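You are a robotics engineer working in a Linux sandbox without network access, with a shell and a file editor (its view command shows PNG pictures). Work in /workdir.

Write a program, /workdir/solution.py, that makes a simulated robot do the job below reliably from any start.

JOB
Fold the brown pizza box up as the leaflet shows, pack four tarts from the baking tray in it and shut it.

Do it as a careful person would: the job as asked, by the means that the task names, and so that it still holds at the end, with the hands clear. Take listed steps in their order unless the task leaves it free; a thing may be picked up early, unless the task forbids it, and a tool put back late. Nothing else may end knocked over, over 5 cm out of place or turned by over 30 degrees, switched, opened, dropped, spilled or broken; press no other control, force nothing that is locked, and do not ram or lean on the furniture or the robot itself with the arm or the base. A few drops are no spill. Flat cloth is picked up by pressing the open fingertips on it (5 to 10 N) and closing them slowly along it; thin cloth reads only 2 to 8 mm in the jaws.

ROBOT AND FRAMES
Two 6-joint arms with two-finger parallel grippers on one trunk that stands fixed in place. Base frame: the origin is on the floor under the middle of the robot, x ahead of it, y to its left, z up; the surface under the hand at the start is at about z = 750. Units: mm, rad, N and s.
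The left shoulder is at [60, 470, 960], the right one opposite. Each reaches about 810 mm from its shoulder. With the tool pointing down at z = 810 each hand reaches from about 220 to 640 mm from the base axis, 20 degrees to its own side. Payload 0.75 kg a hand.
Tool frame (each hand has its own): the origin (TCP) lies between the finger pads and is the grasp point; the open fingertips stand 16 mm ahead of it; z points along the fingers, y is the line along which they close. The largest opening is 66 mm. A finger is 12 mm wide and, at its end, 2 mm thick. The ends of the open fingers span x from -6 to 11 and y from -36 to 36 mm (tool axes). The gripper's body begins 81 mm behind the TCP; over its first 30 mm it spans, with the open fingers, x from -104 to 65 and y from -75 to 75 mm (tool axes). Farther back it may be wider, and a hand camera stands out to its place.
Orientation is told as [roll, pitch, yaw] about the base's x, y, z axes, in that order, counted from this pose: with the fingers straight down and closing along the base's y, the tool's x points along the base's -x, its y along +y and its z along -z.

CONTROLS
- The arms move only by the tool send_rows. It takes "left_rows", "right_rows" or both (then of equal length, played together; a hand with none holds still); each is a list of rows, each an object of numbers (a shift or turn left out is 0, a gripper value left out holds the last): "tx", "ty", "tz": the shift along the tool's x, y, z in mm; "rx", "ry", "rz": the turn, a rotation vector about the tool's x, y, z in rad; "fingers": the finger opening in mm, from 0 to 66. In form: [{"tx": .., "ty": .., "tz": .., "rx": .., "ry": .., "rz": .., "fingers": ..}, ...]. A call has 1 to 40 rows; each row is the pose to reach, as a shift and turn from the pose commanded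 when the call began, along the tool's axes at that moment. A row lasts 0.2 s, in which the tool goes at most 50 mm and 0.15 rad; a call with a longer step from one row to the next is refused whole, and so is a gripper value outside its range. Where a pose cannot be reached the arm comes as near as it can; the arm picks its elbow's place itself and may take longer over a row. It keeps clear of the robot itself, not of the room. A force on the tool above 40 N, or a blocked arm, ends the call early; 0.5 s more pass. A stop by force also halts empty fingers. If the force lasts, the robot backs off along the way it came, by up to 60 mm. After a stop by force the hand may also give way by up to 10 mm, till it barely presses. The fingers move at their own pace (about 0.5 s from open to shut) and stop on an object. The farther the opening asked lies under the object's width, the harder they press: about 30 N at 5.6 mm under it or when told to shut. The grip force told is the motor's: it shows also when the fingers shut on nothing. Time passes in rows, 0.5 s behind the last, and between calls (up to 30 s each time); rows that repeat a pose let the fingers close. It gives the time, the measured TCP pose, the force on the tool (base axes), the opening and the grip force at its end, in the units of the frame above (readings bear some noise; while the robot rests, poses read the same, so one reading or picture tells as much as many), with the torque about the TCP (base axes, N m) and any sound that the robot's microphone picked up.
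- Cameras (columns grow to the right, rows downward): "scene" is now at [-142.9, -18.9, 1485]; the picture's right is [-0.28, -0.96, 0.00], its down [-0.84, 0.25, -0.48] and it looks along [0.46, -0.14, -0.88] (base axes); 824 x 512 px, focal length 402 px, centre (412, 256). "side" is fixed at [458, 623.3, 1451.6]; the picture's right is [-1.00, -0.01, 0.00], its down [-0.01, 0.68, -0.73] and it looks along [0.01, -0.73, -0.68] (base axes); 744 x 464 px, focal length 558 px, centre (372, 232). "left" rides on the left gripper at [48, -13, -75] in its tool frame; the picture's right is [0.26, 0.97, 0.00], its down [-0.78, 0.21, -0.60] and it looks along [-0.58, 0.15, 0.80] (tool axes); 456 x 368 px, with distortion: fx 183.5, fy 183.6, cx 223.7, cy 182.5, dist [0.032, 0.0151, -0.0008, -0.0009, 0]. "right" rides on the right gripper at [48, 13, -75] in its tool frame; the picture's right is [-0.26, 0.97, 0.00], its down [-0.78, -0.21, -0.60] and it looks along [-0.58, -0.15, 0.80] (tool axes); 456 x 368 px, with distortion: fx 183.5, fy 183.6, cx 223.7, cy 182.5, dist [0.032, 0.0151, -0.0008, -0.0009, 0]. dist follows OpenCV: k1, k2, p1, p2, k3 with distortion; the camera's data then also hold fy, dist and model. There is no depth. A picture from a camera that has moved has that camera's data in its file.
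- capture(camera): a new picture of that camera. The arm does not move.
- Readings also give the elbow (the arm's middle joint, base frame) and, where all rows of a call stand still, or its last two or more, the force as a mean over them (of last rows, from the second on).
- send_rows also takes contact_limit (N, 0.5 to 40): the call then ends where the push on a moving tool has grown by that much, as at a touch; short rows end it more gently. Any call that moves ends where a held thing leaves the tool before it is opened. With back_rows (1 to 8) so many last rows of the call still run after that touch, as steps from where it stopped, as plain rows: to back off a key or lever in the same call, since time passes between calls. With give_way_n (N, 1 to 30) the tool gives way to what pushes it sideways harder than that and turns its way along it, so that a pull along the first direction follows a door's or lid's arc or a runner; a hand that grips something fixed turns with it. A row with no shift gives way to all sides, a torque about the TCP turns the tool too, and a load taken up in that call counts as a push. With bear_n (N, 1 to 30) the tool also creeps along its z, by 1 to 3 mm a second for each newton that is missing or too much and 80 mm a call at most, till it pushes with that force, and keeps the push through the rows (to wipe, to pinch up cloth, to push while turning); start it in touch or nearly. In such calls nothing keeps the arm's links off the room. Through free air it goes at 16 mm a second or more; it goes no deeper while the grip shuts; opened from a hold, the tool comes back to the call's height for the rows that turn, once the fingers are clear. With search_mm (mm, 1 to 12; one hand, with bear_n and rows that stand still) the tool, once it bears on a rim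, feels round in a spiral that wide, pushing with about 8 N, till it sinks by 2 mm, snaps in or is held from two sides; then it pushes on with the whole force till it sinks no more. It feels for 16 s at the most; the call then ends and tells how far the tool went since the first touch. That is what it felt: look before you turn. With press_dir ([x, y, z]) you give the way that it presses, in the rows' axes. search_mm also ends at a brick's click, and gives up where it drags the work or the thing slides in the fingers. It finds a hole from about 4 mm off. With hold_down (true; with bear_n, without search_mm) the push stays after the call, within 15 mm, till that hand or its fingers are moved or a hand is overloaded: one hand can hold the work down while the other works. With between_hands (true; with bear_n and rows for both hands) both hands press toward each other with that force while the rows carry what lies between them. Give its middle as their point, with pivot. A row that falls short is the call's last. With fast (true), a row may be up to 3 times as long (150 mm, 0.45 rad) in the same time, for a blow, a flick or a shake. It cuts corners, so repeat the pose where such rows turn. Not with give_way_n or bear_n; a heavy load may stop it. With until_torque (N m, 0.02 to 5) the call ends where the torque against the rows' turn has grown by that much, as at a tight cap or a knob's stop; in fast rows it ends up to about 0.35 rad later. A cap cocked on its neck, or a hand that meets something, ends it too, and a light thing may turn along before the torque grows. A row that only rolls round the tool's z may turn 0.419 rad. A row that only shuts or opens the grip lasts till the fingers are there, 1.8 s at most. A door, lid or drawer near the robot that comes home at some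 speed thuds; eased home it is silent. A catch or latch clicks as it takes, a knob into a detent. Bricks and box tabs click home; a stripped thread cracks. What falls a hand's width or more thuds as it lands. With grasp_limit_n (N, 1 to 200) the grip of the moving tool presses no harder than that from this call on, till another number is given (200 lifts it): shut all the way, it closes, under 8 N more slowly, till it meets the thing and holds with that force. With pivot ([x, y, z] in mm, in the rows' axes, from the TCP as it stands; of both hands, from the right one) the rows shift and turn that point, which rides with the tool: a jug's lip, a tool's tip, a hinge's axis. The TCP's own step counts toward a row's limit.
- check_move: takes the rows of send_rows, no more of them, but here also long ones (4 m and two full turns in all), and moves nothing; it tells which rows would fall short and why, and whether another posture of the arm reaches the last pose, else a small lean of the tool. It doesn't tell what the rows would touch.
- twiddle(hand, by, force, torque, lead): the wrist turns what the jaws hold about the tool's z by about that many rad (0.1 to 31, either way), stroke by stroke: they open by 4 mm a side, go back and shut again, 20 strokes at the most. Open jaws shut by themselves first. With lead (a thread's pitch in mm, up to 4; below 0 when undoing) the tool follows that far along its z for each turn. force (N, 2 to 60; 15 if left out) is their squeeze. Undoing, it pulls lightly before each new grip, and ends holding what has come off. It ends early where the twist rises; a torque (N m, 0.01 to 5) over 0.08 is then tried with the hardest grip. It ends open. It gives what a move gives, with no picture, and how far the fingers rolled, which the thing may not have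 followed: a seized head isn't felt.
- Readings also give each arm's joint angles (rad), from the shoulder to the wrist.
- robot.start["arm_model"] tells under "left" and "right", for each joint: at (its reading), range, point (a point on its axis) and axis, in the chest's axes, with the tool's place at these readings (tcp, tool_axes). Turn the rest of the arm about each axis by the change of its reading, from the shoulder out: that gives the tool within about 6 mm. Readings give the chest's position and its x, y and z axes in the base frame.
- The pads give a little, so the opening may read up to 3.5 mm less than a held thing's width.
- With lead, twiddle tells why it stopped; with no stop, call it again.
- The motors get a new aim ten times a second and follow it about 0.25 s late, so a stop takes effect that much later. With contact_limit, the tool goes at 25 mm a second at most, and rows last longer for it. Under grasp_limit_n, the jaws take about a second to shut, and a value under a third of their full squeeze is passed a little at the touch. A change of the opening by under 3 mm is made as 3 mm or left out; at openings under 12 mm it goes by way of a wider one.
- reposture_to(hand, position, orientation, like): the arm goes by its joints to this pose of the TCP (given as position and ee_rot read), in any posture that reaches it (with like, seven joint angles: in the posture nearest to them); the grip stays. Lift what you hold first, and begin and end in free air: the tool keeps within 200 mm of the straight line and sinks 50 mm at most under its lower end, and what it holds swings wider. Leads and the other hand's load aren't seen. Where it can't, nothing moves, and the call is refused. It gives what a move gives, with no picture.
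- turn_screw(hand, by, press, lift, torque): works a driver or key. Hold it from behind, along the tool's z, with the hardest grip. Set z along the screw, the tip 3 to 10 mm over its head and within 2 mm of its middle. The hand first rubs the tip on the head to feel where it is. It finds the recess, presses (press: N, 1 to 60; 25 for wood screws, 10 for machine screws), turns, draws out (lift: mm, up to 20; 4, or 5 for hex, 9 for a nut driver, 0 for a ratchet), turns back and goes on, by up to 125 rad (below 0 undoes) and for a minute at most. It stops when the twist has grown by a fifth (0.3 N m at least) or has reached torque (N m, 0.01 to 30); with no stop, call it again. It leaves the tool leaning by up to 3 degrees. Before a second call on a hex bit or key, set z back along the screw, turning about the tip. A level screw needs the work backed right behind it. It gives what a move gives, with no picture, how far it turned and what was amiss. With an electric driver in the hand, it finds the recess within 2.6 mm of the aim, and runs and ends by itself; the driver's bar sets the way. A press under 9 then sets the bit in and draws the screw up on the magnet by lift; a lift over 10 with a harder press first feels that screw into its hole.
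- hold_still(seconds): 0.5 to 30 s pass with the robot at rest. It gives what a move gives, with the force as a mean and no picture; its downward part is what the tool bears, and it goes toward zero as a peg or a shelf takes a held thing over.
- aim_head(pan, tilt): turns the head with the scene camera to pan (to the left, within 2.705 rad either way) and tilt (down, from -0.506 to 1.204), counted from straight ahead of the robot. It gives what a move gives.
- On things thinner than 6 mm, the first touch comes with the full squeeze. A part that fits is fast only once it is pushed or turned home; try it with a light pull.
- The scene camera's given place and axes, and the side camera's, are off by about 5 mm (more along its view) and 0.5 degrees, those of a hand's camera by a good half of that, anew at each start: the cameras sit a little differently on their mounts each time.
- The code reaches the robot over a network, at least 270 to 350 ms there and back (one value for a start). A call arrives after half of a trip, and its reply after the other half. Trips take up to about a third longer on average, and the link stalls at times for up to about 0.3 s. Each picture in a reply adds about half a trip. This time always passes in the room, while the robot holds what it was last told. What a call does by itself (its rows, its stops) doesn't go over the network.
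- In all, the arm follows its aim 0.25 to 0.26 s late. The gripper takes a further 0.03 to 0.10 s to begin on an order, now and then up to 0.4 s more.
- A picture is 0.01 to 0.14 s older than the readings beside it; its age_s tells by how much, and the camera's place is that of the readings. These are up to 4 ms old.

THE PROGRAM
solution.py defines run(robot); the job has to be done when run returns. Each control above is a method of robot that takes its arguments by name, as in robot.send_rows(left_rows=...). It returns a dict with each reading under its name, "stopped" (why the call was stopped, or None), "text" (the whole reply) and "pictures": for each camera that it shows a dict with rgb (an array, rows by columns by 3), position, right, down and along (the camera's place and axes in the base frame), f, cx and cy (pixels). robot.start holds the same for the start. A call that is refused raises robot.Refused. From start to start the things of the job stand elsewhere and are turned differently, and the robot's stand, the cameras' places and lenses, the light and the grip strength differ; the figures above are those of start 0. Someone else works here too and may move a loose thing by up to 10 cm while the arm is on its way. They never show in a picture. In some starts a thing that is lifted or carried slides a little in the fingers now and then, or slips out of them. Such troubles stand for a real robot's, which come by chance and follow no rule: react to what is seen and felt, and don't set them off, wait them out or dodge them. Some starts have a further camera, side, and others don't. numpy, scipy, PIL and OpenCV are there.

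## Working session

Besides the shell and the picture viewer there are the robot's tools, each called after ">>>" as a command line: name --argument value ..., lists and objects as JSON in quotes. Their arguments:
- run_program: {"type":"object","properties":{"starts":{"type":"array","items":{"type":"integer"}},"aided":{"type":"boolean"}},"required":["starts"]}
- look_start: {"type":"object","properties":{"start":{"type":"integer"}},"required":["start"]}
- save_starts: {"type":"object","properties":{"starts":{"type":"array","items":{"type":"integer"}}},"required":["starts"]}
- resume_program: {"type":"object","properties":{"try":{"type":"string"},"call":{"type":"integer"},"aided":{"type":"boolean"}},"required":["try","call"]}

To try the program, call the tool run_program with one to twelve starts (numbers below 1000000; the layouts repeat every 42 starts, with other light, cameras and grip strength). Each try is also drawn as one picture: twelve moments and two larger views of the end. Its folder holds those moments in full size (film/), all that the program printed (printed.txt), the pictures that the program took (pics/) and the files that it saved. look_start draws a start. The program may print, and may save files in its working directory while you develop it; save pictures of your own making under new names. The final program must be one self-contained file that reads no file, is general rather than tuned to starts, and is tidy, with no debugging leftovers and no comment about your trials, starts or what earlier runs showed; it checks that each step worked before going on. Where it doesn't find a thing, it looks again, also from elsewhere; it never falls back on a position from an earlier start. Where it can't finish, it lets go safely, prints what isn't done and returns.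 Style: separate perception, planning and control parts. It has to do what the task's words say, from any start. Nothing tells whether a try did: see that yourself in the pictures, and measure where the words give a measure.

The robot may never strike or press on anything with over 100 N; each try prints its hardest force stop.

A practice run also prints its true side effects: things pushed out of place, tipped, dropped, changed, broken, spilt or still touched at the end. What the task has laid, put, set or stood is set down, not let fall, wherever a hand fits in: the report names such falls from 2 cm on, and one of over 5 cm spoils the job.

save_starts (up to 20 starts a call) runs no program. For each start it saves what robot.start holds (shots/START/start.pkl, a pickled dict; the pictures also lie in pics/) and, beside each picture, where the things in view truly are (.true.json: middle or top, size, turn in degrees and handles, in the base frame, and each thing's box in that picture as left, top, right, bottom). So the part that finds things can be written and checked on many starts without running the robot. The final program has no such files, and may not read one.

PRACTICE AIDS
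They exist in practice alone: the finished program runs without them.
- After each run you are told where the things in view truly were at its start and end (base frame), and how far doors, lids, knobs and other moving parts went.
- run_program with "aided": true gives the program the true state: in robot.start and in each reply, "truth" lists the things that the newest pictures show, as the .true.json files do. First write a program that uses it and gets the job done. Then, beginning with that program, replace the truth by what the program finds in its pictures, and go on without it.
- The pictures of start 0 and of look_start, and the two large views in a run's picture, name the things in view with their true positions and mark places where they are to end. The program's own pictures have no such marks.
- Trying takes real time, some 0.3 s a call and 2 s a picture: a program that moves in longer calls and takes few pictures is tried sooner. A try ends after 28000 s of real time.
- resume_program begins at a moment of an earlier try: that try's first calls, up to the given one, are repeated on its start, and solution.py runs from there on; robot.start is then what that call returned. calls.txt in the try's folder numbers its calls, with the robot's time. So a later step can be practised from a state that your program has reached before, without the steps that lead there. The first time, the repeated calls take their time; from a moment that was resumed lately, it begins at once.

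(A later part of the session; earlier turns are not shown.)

```bash
cd /workdir && ls src dev && wc -l src/*.py && cat dev/build.py
```

```text
dev:
armmodel.py
build.py
dry.py
dry_old.py
e1.py
e2.py
e3.py
e4.py
e5.py
e6.py
e7.py
e8.py
e9.py
ears.py
ed.py
harness.py
harness_old.py
kin.py
lib.py
log.sh
mk.sh
model0.py
mont.py
mv.py
o.sh
off.py
pk.py
st.py
strokes.py
summ.py
sweeps.py
t.py
t1.py
t10.py
t11.py
t12.py
t13.py
t14.py
t15.py
t16.py
t17.py
t2.py
t20.py
t21.py
t22.py
t3.py
t4.py
t5.py
t6.py
t7.py
t8.py
t9.py
tr.sh
util.py
vis.py
x1.py
x2.py
x2_lid_ok.py
x3.py
x4.py
x5.py
x6.py
y1.py
y2.py
y2b.py
z1.py
z2.py

src:
a_geom.py
b_box.py
c_see.py
d_plan.py
e_arm.py
f_job.py
  139 src/a_geom.py
   89 src/b_box.py
  392 src/c_see.py
  419 src/d_plan.py
  264 src/e_arm.py
  843 src/f_job.py
 2146 total
"""build.py: the final program.  build.py dev [extra.py] [RUN_startN:stage ...] [NAME=VALUE ...]: with the harness."""
import sys, glob, base64, pickle, py_compile, time, re
text = ''.join(open(p).read() for p in sorted(glob.glob('/workdir/src/*.py')))
if len(sys.argv) > 1:
    states, extra = [], ''
    for a in sys.argv[2:]:
        if a.endswith('.py'): extra += open(a).read()
        elif '=' in a: extra += a + '\n'
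        else:
            run, name = a.split(':'); d = glob.glob(f'/workdir/runs/{run}')[0]; blob = open(f'{d}/state_{name}.pkl', 'rb').read()
            states.append(base64.b64encode(blob)); print('resume', d.split('/')[-1], 'call', pickle.loads(blob)['n'])
    text += f'\nSTATES = {states!r}\n' + open('/workdir/dev/harness.py').read() + extra
else:
    text = ''.join(l for l in text.splitlines(True) if not l.rstrip().endswith('#D'))
open('/workdir/solution.py', 'w').write(text)
py_compile.compile('/workdir/solution.py', doraise=True); print(time.strftime('%H:%M'))
```

```bash
cd /workdir && cat src/f_job.py
```

```text
# ==========================================================================
# Control: keeping track of the things on the table
# ==========================================================================

class Bench:
    """What is known of the table, the box and the tarts, and the moves and looks that keep it up to date."""
    HEAD_POSES = ((0.0, 0.92), (-0.35, 1.05), (0.35, 1.05))

    def __init__(self, robot):
        self.robot = robot
        self.right, self.left = Arm(robot, 'right'), Arm(robot, 'left')
        self.right.other, self.left.other = self.left, self.right
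        self.box, self.shape = SEARCH_MIDDLE, Shape()
        self.guesses, self.last_guesses, self.guess_doubt = [{}], [{}], 0.0
        self.setbacks, self.sweeps = 0, dict.fromkeys(FLAPS, 0)
        self.edge, self.station, self.tarts, self.tray_places, self.packed = None, None, [], [], []

    @property
    def folds(self):
        return self.shape.folds

    def angle(self, *names):
        return sum(self.folds.get(name, 0.0) for name in names)

    def level_box(self):
        return shift(*self.box[:3, 3]) @ turn(z=heading(self.box))

    def lid_stands(self):
        return any(folds.get('back', 0) > 15 for folds in [self.folds] + self.guesses)

    def expect(self, guesses, doubt=10.0):
        """Notes the folds that the coming action may leave; the next look finds out which it did."""
        self.guesses = self.last_guesses = list(guesses)
        self.guess_doubt = doubt

    def lid_folds(self):
        return {name: self.angle(name) for name in ('back', 'lid')}

    def doubt_lid(self):
        """Allows for a standing lid that was knocked backward or forward."""
        if self.lid_stands():
            guesses = [self.lid_folds() | guess for guess in self.guesses]
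            self.expect(guess | {'back': guess['back'] + by} for by in (-20, 20, 0) for guess in guesses)

    def move(self, arm, tip, fingers=OPEN):
        """Travels to a tip frame of the base frame, over the lid's top where the lid is in the way."""
        ends = [arm.tip(arm.aim), tip]
        if self.lid_stands() and min(apply(inv(self.box), end[:3, 3])[1] for end in ends) < -40:
            for end in ends:
                ways = over_lid(end, arm.bearing(end[:3, 3]))
                frame = next((way for way in ways if arm.room([way]) > 0.1), end)
                if min(np.abs(untwist(inv(each) @ frame)).max() for each in ends) > 3:
                    arm.travel(frame, fingers)
        arm.travel(tip, fingers)

    def park(self, arm):
        tip = arm.tip(arm.aim)
        lifted = shift(z=TABLE + 130 - tip[2, 3]) @ tip
        if tip[2, 3] < TABLE + 120 and arm.room([lifted]) > 0:
            arm.travel(lifted)
        try:
            if np.abs(untwist(inv(tip) @ PARKS[arm.name])).max() > 10:
                self.move(arm, PARKS[arm.name])
        except Cramped:
            arm.unwind(PARKS[arm.name])

    def let_go(self, arm):
        """Puts back a tart that is still held.  Else it eases off, opens the fingers
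        a little unless they are shut on nothing, and backs off along them."""
        place, arm.taken_at = arm.taken_at, None
        if place is not None and arm.reading('width') > 1.4 * TART_RADIUS:
            put(arm, [shift(z=TABLE + TART_OVER_WALL - end[2, 3]) @ end for end in (arm.tip(), place)] + [place])
        tip, width = arm.tip(), min(arm.reading('width') + 22, OPEN) * (arm.reading('width') > 1)
        arm.trim = np.zeros(6)
        if arm.sent is not None and tip[2, 3] < TABLE + OVER_LID - 20:
            away = [step for step in behind(tip, (10, 30, 60)) if arm.solve(step.tip, arm.aim)[1] < 1]
            arm.follow([Step(tip)] * 2 + [Step(tip, width)] * 3 + away)

    def scene_views(self):
        for pan, tilt in self.HEAD_POSES:
            self.robot.aim_head(pan=pan, tilt=tilt)
            yield View(self.robot.capture(camera='scene')['pictures']['scene'])

    def scan(self, turned=49):
        """Finds the box, which may have turned by so much, the table's edge and the loose tarts from the head."""
        for view in self.scene_views():
            found = [search_box(view, view.frame, self.level_box(), {**self.folds, **guess}, 200, turned)
                     for guess in (self.guesses[0], self.guesses[-1])[:len(self.guesses)]]
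            box, score = max(found, key=lambda each: each[1])
            self.tell('scan %.2f' % score, box)  #D
            if score > 0.35:
                self.box, self.edge = box, self.edge or table_edge(view)
                self.note_tarts(view)
                if self.tarts or self.packed:
                    return
        raise Failure('the box or the tarts were not found')

    def note_tarts(self, view):
        loose = [tart for tart in find_tarts(view, view.frame) if beside_box(self.box, tart)]
        self.tarts = loose[:max(TARTS - len(self.packed), 0)]

    def find_loose_tarts(self):
        for view in self.scene_views():
            self.note_tarts(view)
            if len(self.tarts) + len(self.packed) >= TARTS:
                return
            self.park(self.right)
        if not self.tarts:
            raise Failure('no more tarts were found')

    def match(self, arm, view, box, spread, guesses):
        """The best fit of the box to a hand's picture, starting from this frame; None if it is poor."""
        calibration = arm.calibration
        if spread:
            calibration.expect_box(box, spread, spread / 3)
        seen_at, doubt = calibration.predict(arm.joints())
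        fit = max((fit_box(view, seen_at, inv(calibration.mount), doubt, self.shape.guessing(guess, self.guess_doubt))
                   for guess in guesses), key=clarity)
        return fit if fit and fit.matched >= max(25, 1.3 * fit.missed) and fit.surprise < 60 else None

    def rematch(self, arm, view, spread, poor):
        """After a poor fit: an earlier look may have settled on the wrong folds, or the box may have slid far."""
        fit = self.match(arm, view, self.box, spread, self.last_guesses)
        if clarity(fit) > 0.25:
            self.tell('reopened %.2f' % clarity(poor), self.box)  #D
            return fit
        found, _ = search_box(view, arm.camera(), self.level_box(), self.folds | self.guesses[-1], 126, 35)
        self.tell('searched %.2f' % clarity(poor), found)  #D
        fit = self.match(arm, view, found, 12, self.guesses)
        return fit if clarity(fit) > clarity(poor) else self.match(arm, view, self.box, max(spread, 3), self.guesses)

    def look(self, arm, spread=8.0):
        """Measures the box from where the hand is.  It may have slid by spread since the last look."""
        view = arm.picture()
        fit = self.match(arm, view, self.box, spread, self.guesses)
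        if clarity(fit) < -0.25:
            fit = self.rematch(arm, view, spread, fit)
        if fit is None:
            raise Failure('the box is not where it was expected')
        arm.calibration.update(arm.joints(), fit)
        self.box = arm.box = arm.camera() @ fit.seen_at
        self.shape, self.guesses = fit.shape, [{}]
        return fit  #D

    def hover(self, arm, place, spread=8.0, fingers=OPEN):
        """Goes to a tip frame of the box frame and looks, again if the box has moved."""
        for _ in range(3):
            self.move(arm, self.box @ place, fingers)
            self.look(arm, spread)
            off = untwist(inv(self.box @ place) @ arm.tip())
            if np.linalg.norm(off[:3]) < 40 and np.linalg.norm(off[3:]) < 12:
                return

    def overview(self, spread=15.0):
        place = HIGH_VIEW if self.lid_stands() else LOW_VIEW
        places = (shift(0, -back) @ place for back in range(0, 200, 40))
        self.hover(self.right, next((p for p in places if self.right.room([self.box @ p]) > 0), place), spread)

    def survey(self, arm):
        """Views of the box at rest from several sides, which calibrate the arm."""
        spread = 20
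        for place in SURVEYS[arm.name]:
            if arm.posture(self.box @ place) is not None:
                with suppress(Cramped):
                    self.move(arm, self.box @ place)
                    self.look(arm, spread)
                    spread = 0

    def clear_hands(self):
        for arm in (self.left, self.right):
            self.let_go(arm)
        for arm in (self.left, self.right):
            self.park(arm)

    def start_afresh(self):
        """Clears the hands and finds the box again, with less trust in what is known after each setback."""
        self.clear_hands()
        if self.setbacks == 2:
            self.doubt_lid()
        self.scan(49 if self.setbacks < 4 else 175)
        self.overview(20)

    def flip_for(self, tips):
        """Which way round the right hand has more room along the tip frames that tips(flipped) gives."""
        return max((False, True), key=lambda flip: min(self.right.room([self.box @ tip for tip in tips(flip)]), 0.5))


# ==========================================================================
# Control: moving the box
# ==========================================================================

def drag(bench, goal):
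    """Slides the flat blank with both fingertips pressed on its floor."""
    arm = bench.right
    bench.hover(arm, shift(z=HOVER) @ DRAG_GRIP)
    start = bench.level_box()
    way = (goal - start)[:2, 3] * 1.1
    shares = [0, *np.linspace(0, 1, int(np.linalg.norm(way) / 12) + 2), 1, 1]
    arm.follow(above(start @ DRAG_GRIP, (40, 15, 5))
               + [Step(shift(*way * share) @ start @ DRAG_GRIP, OPEN, downward(9)) for share in shares]
               + above(shift(*way) @ start @ DRAG_GRIP, (5, 30, 70, 110, 110)))
    bench.box = shift(*way * 0.85) @ start
    bench.overview()


def carry(bench, goal):
    """Slides and turns the box by its raised near side."""
    arm = bench.right
    bench.hover(arm, shift(z=HOVER) @ CARRY_GRIP)
    start = bench.level_box()
    arm.follow(above(start @ CARRY_GRIP, (40, 15, 0, 0), 50.0) + [Step(start @ CARRY_GRIP, 0.0)], grasp_limit_n=200)
    way, angle = (goal - start)[:2, 3], heading(inv(start) @ goal)
    shares = np.linspace(0, 1, int(max(np.linalg.norm(way) / 15, abs(angle) / 4)) + 2)
    bench.box = shift(*way) @ start @ turn(z=angle)
    bench.expect([{'near side': bench.angle('near side')}])
    end = bench.box @ CARRY_GRIP
    arm.follow([Step(shift(*way * share) @ start @ turn(z=angle * share) @ CARRY_GRIP) for share in shares]
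               + [Step(end), Step(end, 30.0), Step(end, 30.0)] + above(end, (5, 30)) + above(end, (70, 70), OPEN))
    bench.overview()


def bring(bench, goal, slack):
    """Brings the box to within slack of a frame on the table, or nearer once a stage has failed twice."""
    slack = slack if bench.setbacks < 2 else 12
    for _ in range(4):
        walled = bench.angle('near side') > 65
        if np.linalg.norm((goal - bench.box)[:2, 3]) < slack and (
                not walled or abs(heading(inv(bench.box) @ goal)) < slack / 3):
            return
        (carry if walled else drag)(bench, goal)
    raise Failure('the box does not slide to its place')


# ==========================================================================
# Control: folding the walls
# ==========================================================================

def settle_press(arm, step):
    """Repeats a pressing step till the push is straight down and as strong as it should be."""
    for _ in range(4):
        if not arm.correct_push(downward(PRESS + 2), 3.5):
            return
        arm.work([step])


def level_tips(arm, plan, roll):
    """Rolls the pressing hand up till its inner fingertip just takes the load off the outer one; returns that roll."""
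    rising = False
    for _ in range(16):
        settle_press(arm, plan.step(roll, OPEN))
        inner_bears = -plan.sign * arm.load()[1] > 0.3 * OPEN
        if inner_bears and rising:
            break
        rising = not inner_bears
        roll = max(roll + (0.3 if rising else -1.2), -6)
        arm.work([plan.step(roll, OPEN)])
    return roll


def prise(bench, plan):
    """The first stroke on a flat flap, which gives the outer fingertip only its thickness to hold on to.
    Returns whether the edge was held to the end."""
    arm = bench.right
    arm.work(plan.near(plan.LEVEL))
    arm.true_up()
    arm.work(plan.land(plan.LEVEL), grasp_limit_n=10)
    roll = level_tips(arm, plan, plan.LEVEL)
    arm.work([plan.step(roll, OPEN, press) for press in (19, plan.FIRM, plan.FIRM)])
    arm.grip([OPEN - 4, plan.nip()])
    bench.tips(plan, 'nip %.1f d%d' % (roll, plan.drag))  #D
    plan.anchor(inv(arm.box) @ arm.tip(), arm.reading('width'))
    arm.work(plan.lift(roll, 4))
    arm.grip([plan.nip() - 8] * 2, grasp_limit_n=15)
    bench.tips(plan, 'regrip'); bench.peek('ns fs top inner front')  #D
    arm.work(plan.lift(4, 27))
    bench.tips(plan, 'lifted'); bench.peek('ns fs top inner front')  #D
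    held = arm.reading('grasp_force') > 3
    arm.work(plan.release(arm.reading('width')))
    return held


def pinch(bench, plan):
    """One stroke that folds a raised flap farther."""
    arm, roll = bench.right, -0.5
    arm.work(plan.near(roll))
    arm.true_up()
    arm.work(plan.land(roll), grasp_limit_n=12 if plan.angle < 40 else 16)
    settle_press(arm, plan.step(roll, OPEN))
    if plan.angle < 40:
        arm.grip([OPEN - 4, plan.nip()])
        bench.tips(plan, 'nip d%d' % plan.drag)  #D
        plan.anchor(inv(arm.box) @ arm.tip(), arm.reading('width'))
    arm.work(plan.fold(roll), bear_n=PRESS - 3 * (bench.setbacks % 2))
    bench.tips(plan, 'swept %.0f' % plan.reached); bench.peek()  #D
    if plan.reached >= plan.goal:
        arm.wait(6)
    arm.work(plan.release(arm.reading('width')))


def crease(bench, name, station):
    """Folds a flap that lies on the table till it rests at its angle, or nearly so after several full sweeps.
    After a stroke that gained nothing, the next one drags with another force."""
    flap, corner = FLAPS[name], 6.0 * (name == 'front wall')
    misses, lifted = 0, False

    def angle():
        return max(bench.angle(*flap.hinges), 0)

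    def plan(flip):
        return Pinch(flap, flip, angle() + corner, DRAGS[misses % len(DRAGS)])

    for _ in range(20):
        if angle() >= flap.rest * np.interp(bench.sweeps[name], (1, 2, 4, 8), (1, 0.975, 0.95, 0.85)):
            return
        bring(bench, station(), 25 if name == 'near side' else 50)
        flipped = bench.flip_for(lambda flip: plan(flip).rolls())
        bench.hover(bench.right, plan(flipped).above(HOVER + 3 * corner))
        stroke, before = plan(flipped), angle()
        bench.expect([folded(flap, before)])
        if before < 7 and not lifted:
            lifted = prise(bench, stroke)
        else:
            lifted = False
            pinch(bench, stroke)
        bench.sweeps[name] += stroke.reached >= flap.goal
        bench.expect(folded(flap, rest) for rest in np.linspace(before, rest_after(stroke.reached), 4))
< truncated lines 329-476 >
...ng(np.linspace(0, 96, 19)))
    bench.tell('tipped'); bench.peek('back lid front top inner')  #D
    arm.wait(4)
    arm.work(tipping(np.linspace(96, 0, 19)) + tipping([0]) + [Step(FRONT_GRIP, 40.0)] * 2
             + above(FRONT_GRIP, (30, 70), OPEN))
    bench.overview()


def reseat_wall(bench):
    """Presses the front wall's tabs home again, as tipping the box draws them up a little."""
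    bench.overview(6)
    bench.hover(bench.left, RIDGE_VIEW, 10)
    ridge = on_ridge(bench.box, bench.edge + 10, -10)
    over_ridge(bench.left, ridge)
    press_home(bench.left, ridge, 6.0)
    bench.peek('front top inner')  #D
    bench.park(bench.left)


def hold_box(bench):
    """The left hand takes the box by its near side."""
    arm, shape = bench.left, bench.shape
    bench.hover(arm, shift(0, 40, 70) @ SIDE_GRIP @ shift(z=-40), 12)
    bench.hover(arm, SIDE_GRIP @ shift(z=-60), 0)
    arm.work(behind(SIDE_GRIP, (45, 30, 30), 36.0))
    arm.true_up()
    arm.work(behind(SIDE_GRIP, (15, 5, 0, 0)) + [Step(SIDE_GRIP, 0.0)] * 2, grasp_limit_n=200)
    bench.tell('held', arm=arm)  #D
    bench.shape = shape
    bench.overview(6)


def stand_lid(bench):
    """Takes the lid by its end and bends it up till it stands."""
    def grips(flip, way, radius=-18):
        return [tab_grip(TWISTS['flap'][0], flip, folds, radius) for folds in way]

    arm = bench.right
    flipped = bench.flip_for(lambda flip: grips(flip, between(bench.folds, LID_BENT, 12)))
    bench.hover(arm, grips(flipped, [bench.folds], 85)[0], 3)
    up = grips(flipped, between(bench.folds, LID_BENT, 16))
    down = grips(flipped, between(bench.folds | LID_BENT, LID_STANDING, 8))
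    bench.expect([{}, {'back': 40, 'lid': 20}, LID_STANDING])
    arm.work(behind(up[0], (78, 48, 18, 0, 0), OPEN) + [Step(up[0], 0.0)] * 2, grasp_limit_n=15)
    arm.work([Step(tip) for tip in up])
    bench.tell('bent'); bench.peek('back lid')  #D
    arm.wait(4)
    arm.work([Step(tip) for tip in down]
             + [Step(down[-1], OPEN)] * 2 + behind(down[-1], (28, 58, 88)))
    bench.overview(6)


def twist_tab(bench, name):
    """Takes a wing or the flap by its faces, twists it past its place, and lets go where it comes to rest."""
    def room(choice):
        out, _ = twisting(*choice, bench.folds)
        return min(arm.room([bench.box @ tip for tip in [out[0] @ shift(z=-45)] + out[::3] + out[-1:]]), 0.1)

    arm = bench.right
    how, flipped = max(((how, flip) for how in TWISTS[name] for flip in (False, True)), key=room)
    bench.hover(arm, tab_grip(how, flipped, bench.folds) @ shift(z=-45), 3)
    out, back = twisting(how, flipped, bench.folds)
    bench.expect(bench.lid_folds() | {name: angle} for angle in (bench.angle(name), 50, rest_after(how.goal)))
    arm.work(behind(out[0], (38, 30, 30), OPEN))
    arm.true_up()
    arm.work(behind(out[0], (15, 0, 0)) + [Step(out[0], 0.0)] * 2, grasp_limit_n=22)
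    arm.work([Step(tip) for tip in out + out[-1:]])
    bench.tell('twisted'); bench.peek('back lid flap fw nw top')  #D
    arm.wait(4)
    arm.work([Step(tip) for tip in back] + behind(back[-1], (0, 0), 30.0) + behind(back[-1], (12, 25))
             + behind(back[-1], (45,), OPEN))
    bench.overview(6)


# ==========================================================================
# Control: the tarts
# ==========================================================================

TART_GRIP_FORCE, UPRIGHT_REACH, RIGHT_REACH = 4.0, 565.0, 612.0


def pick(bench, arm, tart, lean):
    """Finds a tart near where it was seen and takes it up."""
    def grip():
        return tart_grip(tart, clear_yaw(bench.box, tart, arm.bearing(tart)), lean)

    for height in (85, 50, 50):
        bench.move(arm, grip() @ shift(z=-height))
        view = arm.picture()
        seen = [each for each in find_tarts(view, arm.camera()) if beside_box(bench.box, each)]
        near = min(seen, key=lambda each: np.linalg.norm(each - tart), default=None)
        if near is None or np.linalg.norm(near - tart) > 45:
            raise Failure('a tart is not where it was seen')
        last, tart = tart, fit_tart(view, arm.camera(), near)
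        bench.tell_tart(arm, near, tart)  #D
        if tart is None:
            raise Failure('a tart\'s rim is unclear')
        if height < 85 and np.linalg.norm(tart - last) < 12:
            break
    arm.follow(behind(grip(), (35, 24, 24)))
    arm.true_up()
    arm.follow(behind(grip(), (12, 3, 0, 0)))
    arm.grip([0.0] * 3, grasp_limit_n=TART_GRIP_FORCE)
    bench.tell('gripped', arm=arm)  #D
    if not 1.4 * TART_RADIUS < arm.reading('width') < 2.3 * TART_RADIUS:
        raise Failure('the fingers missed a tart')
    arm.taken_at = grip()
    arm.follow(above(grip(), (5, 15, TABLE + TART_CARRIED - tart[2])))


def put(arm, way):
    """Carries the tart through these tip frames, sets it down at the last and leaves it."""
    steps = [step for a, b in zip([arm.tip(arm.aim)] + way, way[:-1]) for step in straight(a, b)]
    arm.follow(steps + straight(way[-2], shift(z=8) @ way[-1], pace=10) + above(way[-1], (8, 8)))
    if arm.reading('width') < 1.4 * TART_RADIUS:
        raise Failure('a tart slipped from the fingers')
    arm.true_up()
    arm.follow(above(way[-1], (4, 1, 0, 0)))
    arm.taken_at, width = None, min(arm.reading('width') + 12, OPEN)
    arm.follow(behind(way[-1], (0, 0, 0), width) + behind(way[-1], (8, 20, 45, 80)))


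def hand_over(bench, tart):
    """The left hand brings a tart to where the right one reaches it."""
    left, right = bench.left, bench.right

    def reaches(arm, middle, lean):
        grip = tart_grip(middle, arm.bearing(middle), lean)
        return arm.room([grip, grip @ shift(z=-85), shift(z=35) @ grip]) > 0.1

    places = [place for place in handover_places(bench.box, bench.edge, bench.tray_places, bench.tarts)
              if right.distance(place) < RIGHT_REACH - 15]
    choices = ((lean, place) for lean in (25, 35, 12) if reaches(left, tart, lean)
               for place in places[:12] if reaches(left, place, lean))
    lean, place = next(choices, (None, None))
    if place is None:
        raise Failure('a tart is out of reach')
    pick(bench, left, tart, lean)
    end = tart_grip(place, left.bearing(place), lean)
    put(left, [shift(z=TABLE + TART_CARRIED - place[2]) @ end, end])
    bench.park(left)
    return place


def pack(bench, tart):
    """The right hand sets a tart in the box and checks that it is there."""
    arm = bench.right
    x, y = free_place(bench.packed)
    yaw = 45 if x < 0 or y > 0 else 135
    pick(bench, arm, tart, max(arm.distance(tart) - UPRIGHT_REACH, 0) / 3.5)
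    way = [tart_grip(middle, yaw) for middle in ((x, 150, TART_CARRIED), (x, 135, TART_OVER_WALL),
                                                 (x, min(y, 45), TART_OVER_WALL), (x, y, TART_IN_BOX))]
    put(arm, [arm.box @ tip for tip in way])
    count_packed(bench)


def count_packed(bench):
    """Looks into the box, which also refreshes its place."""
    arm = bench.right
    bench.hover(arm, PACKING_VIEW)
    view = arm.picture()
    tarts = [tart for tart in find_tarts(view, arm.camera()) if in_box(arm.box, tart)]
    bench.packed = [apply(inv(arm.box), tart) for tart in tarts]
    bench.tell_packed()  #D


# ==========================================================================
# Control: shutting
# ==========================================================================

def stop_box(bench):
    """The left hand sets its fingertips before the front wall, so that the box cannot slide forward."""
    arm, shape = bench.left, bench.shape
    bench.hover(arm, box_stop(150, 90).tip, 10, 0.0)
    arm.work([box_stop(125, 60), box_stop(110, 38), box_stop(104, 32), box_stop(104, 32)])
    arm.true_up()
    arm.work([box_stop(y, 32) for y in (99, 95, 93, 93)])
    bench.shape = shape
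    bench.overview(6)


def lower_lid(bench, flipped):
    """The right hand levers the lid down till its flap hangs before the front wall, and keeps it there."""
    arm, steps = bench.right, lowering(flipped, bench.folds)
    bench.move(arm, arm.box @ shift(0, -55, 60) @ steps[0].tip)
    arm.work([Step(shift(0, -5 - 0.8 * rise, rise) @ steps[0].tip, steps[0].fingers) for rise in (40, 20, 0, 0)])
    arm.true_up()
    bench.expect(LID_SPRUNG)
    arm.work(steps, contact_limit=22)
    arm.work(lid_press(flipped, 68, 3))
    bench.tell('lowered'); bench.peek('back lid flap fw nw top', 'left')  #D


def tuck_flap(bench, flipped):
    """The left hand bends the flap in over the front wall, and the right one presses it down behind that wall."""
    left, right = bench.left, bench.right
    left.work([box_stop(102, 32), box_stop(120, 38), box_stop(145, 60), box_stop(160, 100)])
    left.travel(left.box @ FRONT_VIEW, OPEN)
    bench.expect([HALF_SHUT])
    bench.look(left, 5)
    bench.expect(LID_SPRUNG + [SHUT])
    near, push = guiding(bench.folds)
    left.work(near)
    left.true_up()
    left.work(push)
    bench.tell('guided', arm=left); bench.peek('back lid flap fw nw top', 'left')  #D
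    right.work(lid_press(flipped, 76, 4) + lid_press(flipped, 80, 6) + lid_press(flipped, 82, 9) * 2)
    right.work(lid_press(flipped, 82, 13) * 2)
    bench.tell('harder'); bench.peek('back lid flap fw nw top', 'left')  #D
    left.work([fence(*place) for place in ((76, 63, 3), (76, 70, 2), (80, 74, 0), (95, 78), (120, 90))]
              + [Step(FRONT_VIEW, OPEN)] * 3)
    bench.tell('left'); bench.peek('back lid flap fw nw top', 'left')  #D


def press_lid(bench, flipped):
    """The right hand presses the lid home and leaves it; the left one sees whether it stays."""
    arm = bench.right
    arm.work(lid_press(flipped, 86, 5) + lid_press(flipped, 90, 6) + lid_press(flipped, 90, 9) * 2)
    bench.tell('home')  #D
    end = on_lid(flipped, 90, 90, 18, 0).tip
    arm.work([Step(shift(0, y, z) @ end) for y, z in ((0, 3), (-3, 10), (-12, 30), (-30, 70), (-40, 120))])
    arm.wait(5)
    bench.look(bench.left, 5)


# ==========================================================================
# The job
# ==========================================================================

def repeat(action, measure, marks, trouble):
    """Repeats an action till the measure passes its mark; there is one mark for each time that it is taken."""
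    for mark in marks[:-1]:
        if measure() > mark:
            return
        action()
    if measure() <= marks[-1]:
        raise Failure(trouble)


def find_things(bench):
    for arm in (bench.left, bench.right):
        bench.park(arm)
    bench.scan()
    bench.survey(bench.right)


def fold_sides(bench):
    crease(bench, 'near side', lambda: first_station(bench.box, bench.edge))
    bring(bench, folding_station(bench.edge, bench.tarts), 25)
    crease(bench, 'far side', lambda: folding_station(bench.edge, bench.tarts))


def fold_ears(bench):
    def twist(name):
        grips = [bench.box @ ear_grip(name, bench.folds | {name: angle}) for angle in range(0, 151, 30)]
        reached = bench.right.room([shift(z=45) @ grips[0]] + grips) > 0.15
        bring(bench, folding_station(bench.edge, bench.tarts), 50 if reached else 15)
        twist_ear(bench, name, next(pushes))

    for ear in EARS:
        pushes = iter(EAR_PUSHES)
        repeat(lambda: twist(ear), lambda: bench.angle(ear), (78, 78, 75, 68), f'the {ear} does not stay in')


def crease_front(bench):
    for name in ('inner wall', 'front wall'):
        crease(bench, name, lambda: folding_station(bench.edge, bench.tarts))


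def roll_front(bench):
    def roll():
        bring(bench, bench.station, 15)
        bench.survey(bench.left)
        turn_over(bench)
        squeeze_wall(bench)
        lock_wall(bench)
        bench.park(bench.left)
        bench.overview()

    if bench.station is None:
        bench.find_loose_tarts()
        bench.station = shared_station(bench.edge, bench.tarts)
    repeat(roll, lambda: bench.angle('front'), [80] * 4, 'the front wall does not stay locked')


def raise_back(bench):
    def tip():
        bring(bench, bench.station, 25)
        tip_back(bench, next(forces))

    forces = iter((8, 12, 16))
    repeat(tip, lambda: bench.angle('back'), (35, 35, 30, 22), 'the back wall does not stay up')
    bench.expect([WALL_SPRUNG, WALL_LOCKED], 3)
    bench.hover(bench.right, PACKING_VIEW)
    roll_front(bench)
    reseat_wall(bench)


def fold_lid(bench):
    bring(bench, bench.station, 25)
    hold_box(bench)
    repeat(lambda: stand_lid(bench), lambda: bench.angle('back', 'lid'), [68] * 4, 'the lid does not stand')
    for name, least in LEAST_REST.items():
        repeat(lambda: twist_tab(bench, name), lambda: bench.angle(name), [least] * 5, f'the {name} does not stay in')
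    bench.let_go(bench.left)
    bench.park(bench.left)


def pack_tarts(bench):
    right = bench.right
    count_packed(bench)
    for _ in range(8):
        if len(bench.packed) >= TARTS:
            return
        bench.find_loose_tarts()
        bench.tray_places = bench.tray_places or bench.tarts
        tart = min(bench.tarts, key=right.distance)
        if right.distance(tart) > RIGHT_REACH:
            tart = hand_over(bench, tart)
        pack(bench, tart)
    raise Failure('the tarts do not stay in the box')


def shut_box(bench):
    def shut():
        bring(bench, bench.station, 25)
        stop_box(bench)
        flipped = bench.flip_for(lambda flip: [step.tip for step in lowering(flip, bench.folds)])
        lower_lid(bench, flipped)
        tuck_flap(bench, flipped)
        press_lid(bench, flipped)

    repeat(shut, lambda: bench.angle('back', 'lid'), [170] * 4, 'the lid does not stay shut')
    for arm in (bench.left, bench.right):
        bench.park(arm)


STAGES = [('finding the box', find_things), ('folding the sides', fold_sides), ('folding the ears', fold_ears),
          ('creasing the front wall', crease_front), ('rolling the front wall over', roll_front),
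          ('raising the back wall', raise_back), ('folding the lid', fold_lid),
          ('packing the tarts', pack_tarts), ('shutting the box', shut_box)]
TRIES = 8


def carry_out(bench, stage):
    """Does one stage; after a trouble it lets go, looks afresh and goes on.  Returns the last trouble, if any."""
    trouble = None
    for bench.setbacks in range(TRIES):
        try:
            if trouble:
                bench.start_afresh()
            return stage(bench)
        except (Failure, bench.robot.Refused, ValueError) as error:
            trouble = error
            print(f'Setback: {trouble}.')
            bench.tell_trouble(error)  #D
    return trouble


def run(robot):
    bench = Bench(robot)
    for number, (_, stage) in enumerate(STAGES):
        trouble = carry_out(bench, stage)
        if trouble:
            carry_out(bench, Bench.clear_hands)
            print(f'Stopped because {trouble}. Not done: ' + ', '.join(name for name, _ in STAGES[number:]) + '.')
            return
    print('The box is folded, packed with four tarts and shut.')
```

```bash
cd /workdir && sed -n 325,480p src/f_job.py
```

```text
            lifted = False
            pinch(bench, stroke)
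        bench.sweeps[name] += stroke.reached >= flap.goal
        bench.expect(folded(flap, rest) for rest in np.linspace(before, rest_after(stroke.reached), 4))
        bench.overview()
        misses += not lifted and angle() < before + 4
    raise Failure(f'the {name} does not stay up')


def twist_ear(bench, name, push, goal=150.0):
    """Takes an ear by its faces, twists it past its place, and lets go where it comes to rest.
    A light push and tilt keep the box from turning along; what it does turn, the ear lacks."""
    def grip(angle, tilted=False):
        tilt = np.interp(angle, (start, start + 15, goal), EAR_TILTS) if tilted else 0.0
        return ear_grip(name, bench.folds | {name: angle}, tilt)

    arm, start, rest = bench.right, bench.angle(name), rest_after(goal)
    bench.move(arm, arm.box @ shift(z=45) @ grip(start), 44.0)
    bench.expect({name: angle} for angle in (start, 45, rest))
    arm.work(above(grip(start), (20, 5, 0, 0)) + [Step(grip(start), 0.0)], grasp_limit_n=20)
    arm.work([Step(grip(angle, True), None, downward(push)) for angle in np.linspace(start, goal, 20)[1:]])
    bench.tell('twisted'); bench.peek()  #D
    arm.wait(4)
    held, before = arm.reading('width') > 1, bench.box
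    arm.work([Step(grip(angle, True)) for angle in np.linspace(goal, rest, 8)[1:]] + [Step(grip(rest, True), 24.0)]
             + above(grip(rest), (0, 10)) + above(grip(rest), (30, 55), OPEN))
    if held:
        bench.expect([{name: angle} for angle in ((start, rest - 3) if start < 40 else (rest - 3,))], 2)
    bench.overview()
    likely = max(rest_after(goal - abs(heading(inv(before) @ bench.box))) - 3, start)
    if held and abs(bench.angle(name) - likely) > 6:
        bench.expect([{name: likely}], 2)
        bench.overview(2)


def pin_down(arm):
    """Pins the box's floor to the table with shut fingertips."""
    arm.travel(arm.box @ shift(z=80) @ PIN, 0.0)
    arm.work(above(PIN, (40, 18, 9, 7)))
    arm.true_up()
    arm.work(above(PIN, (4, 1)) + pressing(PIN, (5, 10, PRESS)))
    settle_press(arm, *pressing(PIN, [PRESS]))


def turn_over(bench):
    """While the right hand pins the box, the left raises the front wall and hooks the inner wall down."""
    left, right = bench.left, bench.right
    bench.hover(left, RollOver(bench.folds).approach()[0].tip, 0)
    bench.hover(right, shift(0, -45, 100) @ turn(z=90) @ DOWN)
    pin_down(right)
    bench.look(left)
    plan = RollOver(bench.folds)
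    bench.expect([{}, WALL_SPRUNG], 6)
    left.work(plan.approach())
    left.true_up()
    left.work(plan.raise_wall())
    left.hold_to(plan.raise_wall()[-1])
    bench.tell('raised', arm=left); bench.peek('front top inner ffe nfe')  #D
    left.work(plan.reach_over())
    for shares in ((0, 0.5), (0.5, 1)):
        left.work(plan.turn_over(*shares))
        bench.tell('turning', arm=left)  #D
        left.hold_to(plan.wall_turn(shares[1]), 3)
        bench.tell('turned', arm=left); bench.peek('front top inner ffe nfe', 'left')  #D
    left.grip([plan.wall_turn(1).fingers - 7] * 2)
    bench.tell('hooked', arm=left); bench.peek('front top inner ffe nfe', 'left')  #D
    right.work(pressing(PIN, (9, 4)) + above(PIN, (2, 10, 40, 80)))


def squeeze_wall(bench):
    """The right hand takes over from the left and holds the inner wall lightly against the front wall."""
    left, right = bench.left, bench.right
    right.travel(right.box @ WALL_VIEW, OPEN)
    bench.expect([WALL_HOOKED], 3)
    bench.look(right)
    bench.expect([WALL_SPRUNG], 6)
    right.travel(right.box @ astride(56, 95, 23).tip, 56.0)
    right.work([astride(56, height, 23) for height in (80, 68, 68)])
    right.true_up()
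    right.work([astride(56, height, 23) for height in (55, 45, 36, 29, 25, 25)]
               + [astride(33 + gap, 25, gap) for gap in (16, 9, 3)], grasp_limit_n=18)
    bench.tell('astride'); bench.peek('front top inner ffe nfe')  #D
    right.work([astride(width, 25, gap) for width, gap in ((30, 1), (25, 0), (20, 0), (15, 0), (11, 0))]
               + [astride(10, 25)._replace(fingers=0.0)] * 2)
    bench.tell('squeezed'); bench.peek('front top inner ffe nfe')  #D
    left.follow(RollOver.release(left.tip(left.aim)))
    right.grip([14.0] * 2)
    right.grip([0.0] * 3, grasp_limit_n=8)
    bench.tell('pinched'); bench.peek('front top inner ffe nfe')  #D
    if right.reading('width') > 17:
        raise Failure('the inner wall does not lie against the front wall')


def press_ridge(arm, ridge, force, rounds, done):
    """Presses ever harder, up to what the arm allows, and afresh after a stop.  Returns the push last asked for."""
    for _ in range(rounds):
        try:
            arm.work(pressing(ridge, [force] * 4))
        except Failure:
            arm.settle()
            force /= 2
            continue
        print(arm.robot.n, 'ridge %d' % force, f0(arm.reading('force')))  #D
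        if done():
            break
        force += np.clip(0.5 * (HARDEST_PRESS - arm.load()[0]), -4, 5)
    return force


def over_ridge(arm, ridge):
    arm.travel(arm.box @ shift(z=35) @ ridge, 0.0)
    arm.work(above(ridge, (20, 12, 10, 10)))
    arm.true_up()
    arm.work(above(ridge, (5, 2)))


def press_home(arm, ridge, force):
    """Raises the push on the ridge from this force to the hardest, keeps it up a while and leaves."""
    press_ridge(arm, ridge, force, 10, lambda: -6 < arm.load()[0] - HARDEST_PRESS < 2)
    arm.wait(12)
    arm.work(pressing(ridge, (10, 0)) + above(ridge, (10, 30, 60, 90)))


def lock_wall(bench):
    """The left hand presses on the wall's ridge till the tabs click into their slots, and then till they are home."""
    left, right = bench.left, bench.right
    bench.expect([WALL_LOCKED | {'top': 58, 'inner': 122}], 2)
    bench.look(left)
    bench.expect([WALL_SPRUNG, WALL_LOCKED], 3)
    ridge = on_ridge(bench.box, bench.edge, -45)
    over_ridge(left, ridge)
    right.work(pressing(astride(10, 25).tip, (4, 8, 11, 11)))
    left.clicked = False
    force = press_ridge(left, ridge, 6.0, 16, lambda: left.clicked)
    bench.tell('right'); bench.peek('front top inner')  #D
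    right.work([astride(24, 25)] * 3)
    press_home(left, ridge, force)
    bench.peek('front top inner')  #D
    right.work([astride(40, height, 15) for height in (35, 55, 80, 105)])


# ==========================================================================
# Control: folding the lid
# ==========================================================================

def tip_back(bench, force):
    """Creases the back wall by tipping the box onto it.  A firm grip would work the front wall's tabs loose."""
    arm = bench.right
    bench.hover(arm, shift(z=70) @ FRONT_GRIP)
    arm.work(above(FRONT_GRIP, (48, 25, 8, 0, 0), 40.0) + [Step(FRONT_GRIP, 0.0)] * 2, grasp_limit_n=force)
    bench.expect({'back': angle, 'lid': -4} for angle in (0, 25, 35, 45))
    arm.work(tipping(np.linspace(0, 96, 19)))
    bench.tell('tipped'); bench.peek('back lid front top inner')  #D
    arm.wait(4)
    arm.work(tipping(np.linspace(96, 0, 19)) + tipping([0]) + [Step(FRONT_GRIP, 40.0)] * 2
             + above(FRONT_GRIP, (30, 70), OPEN))
```

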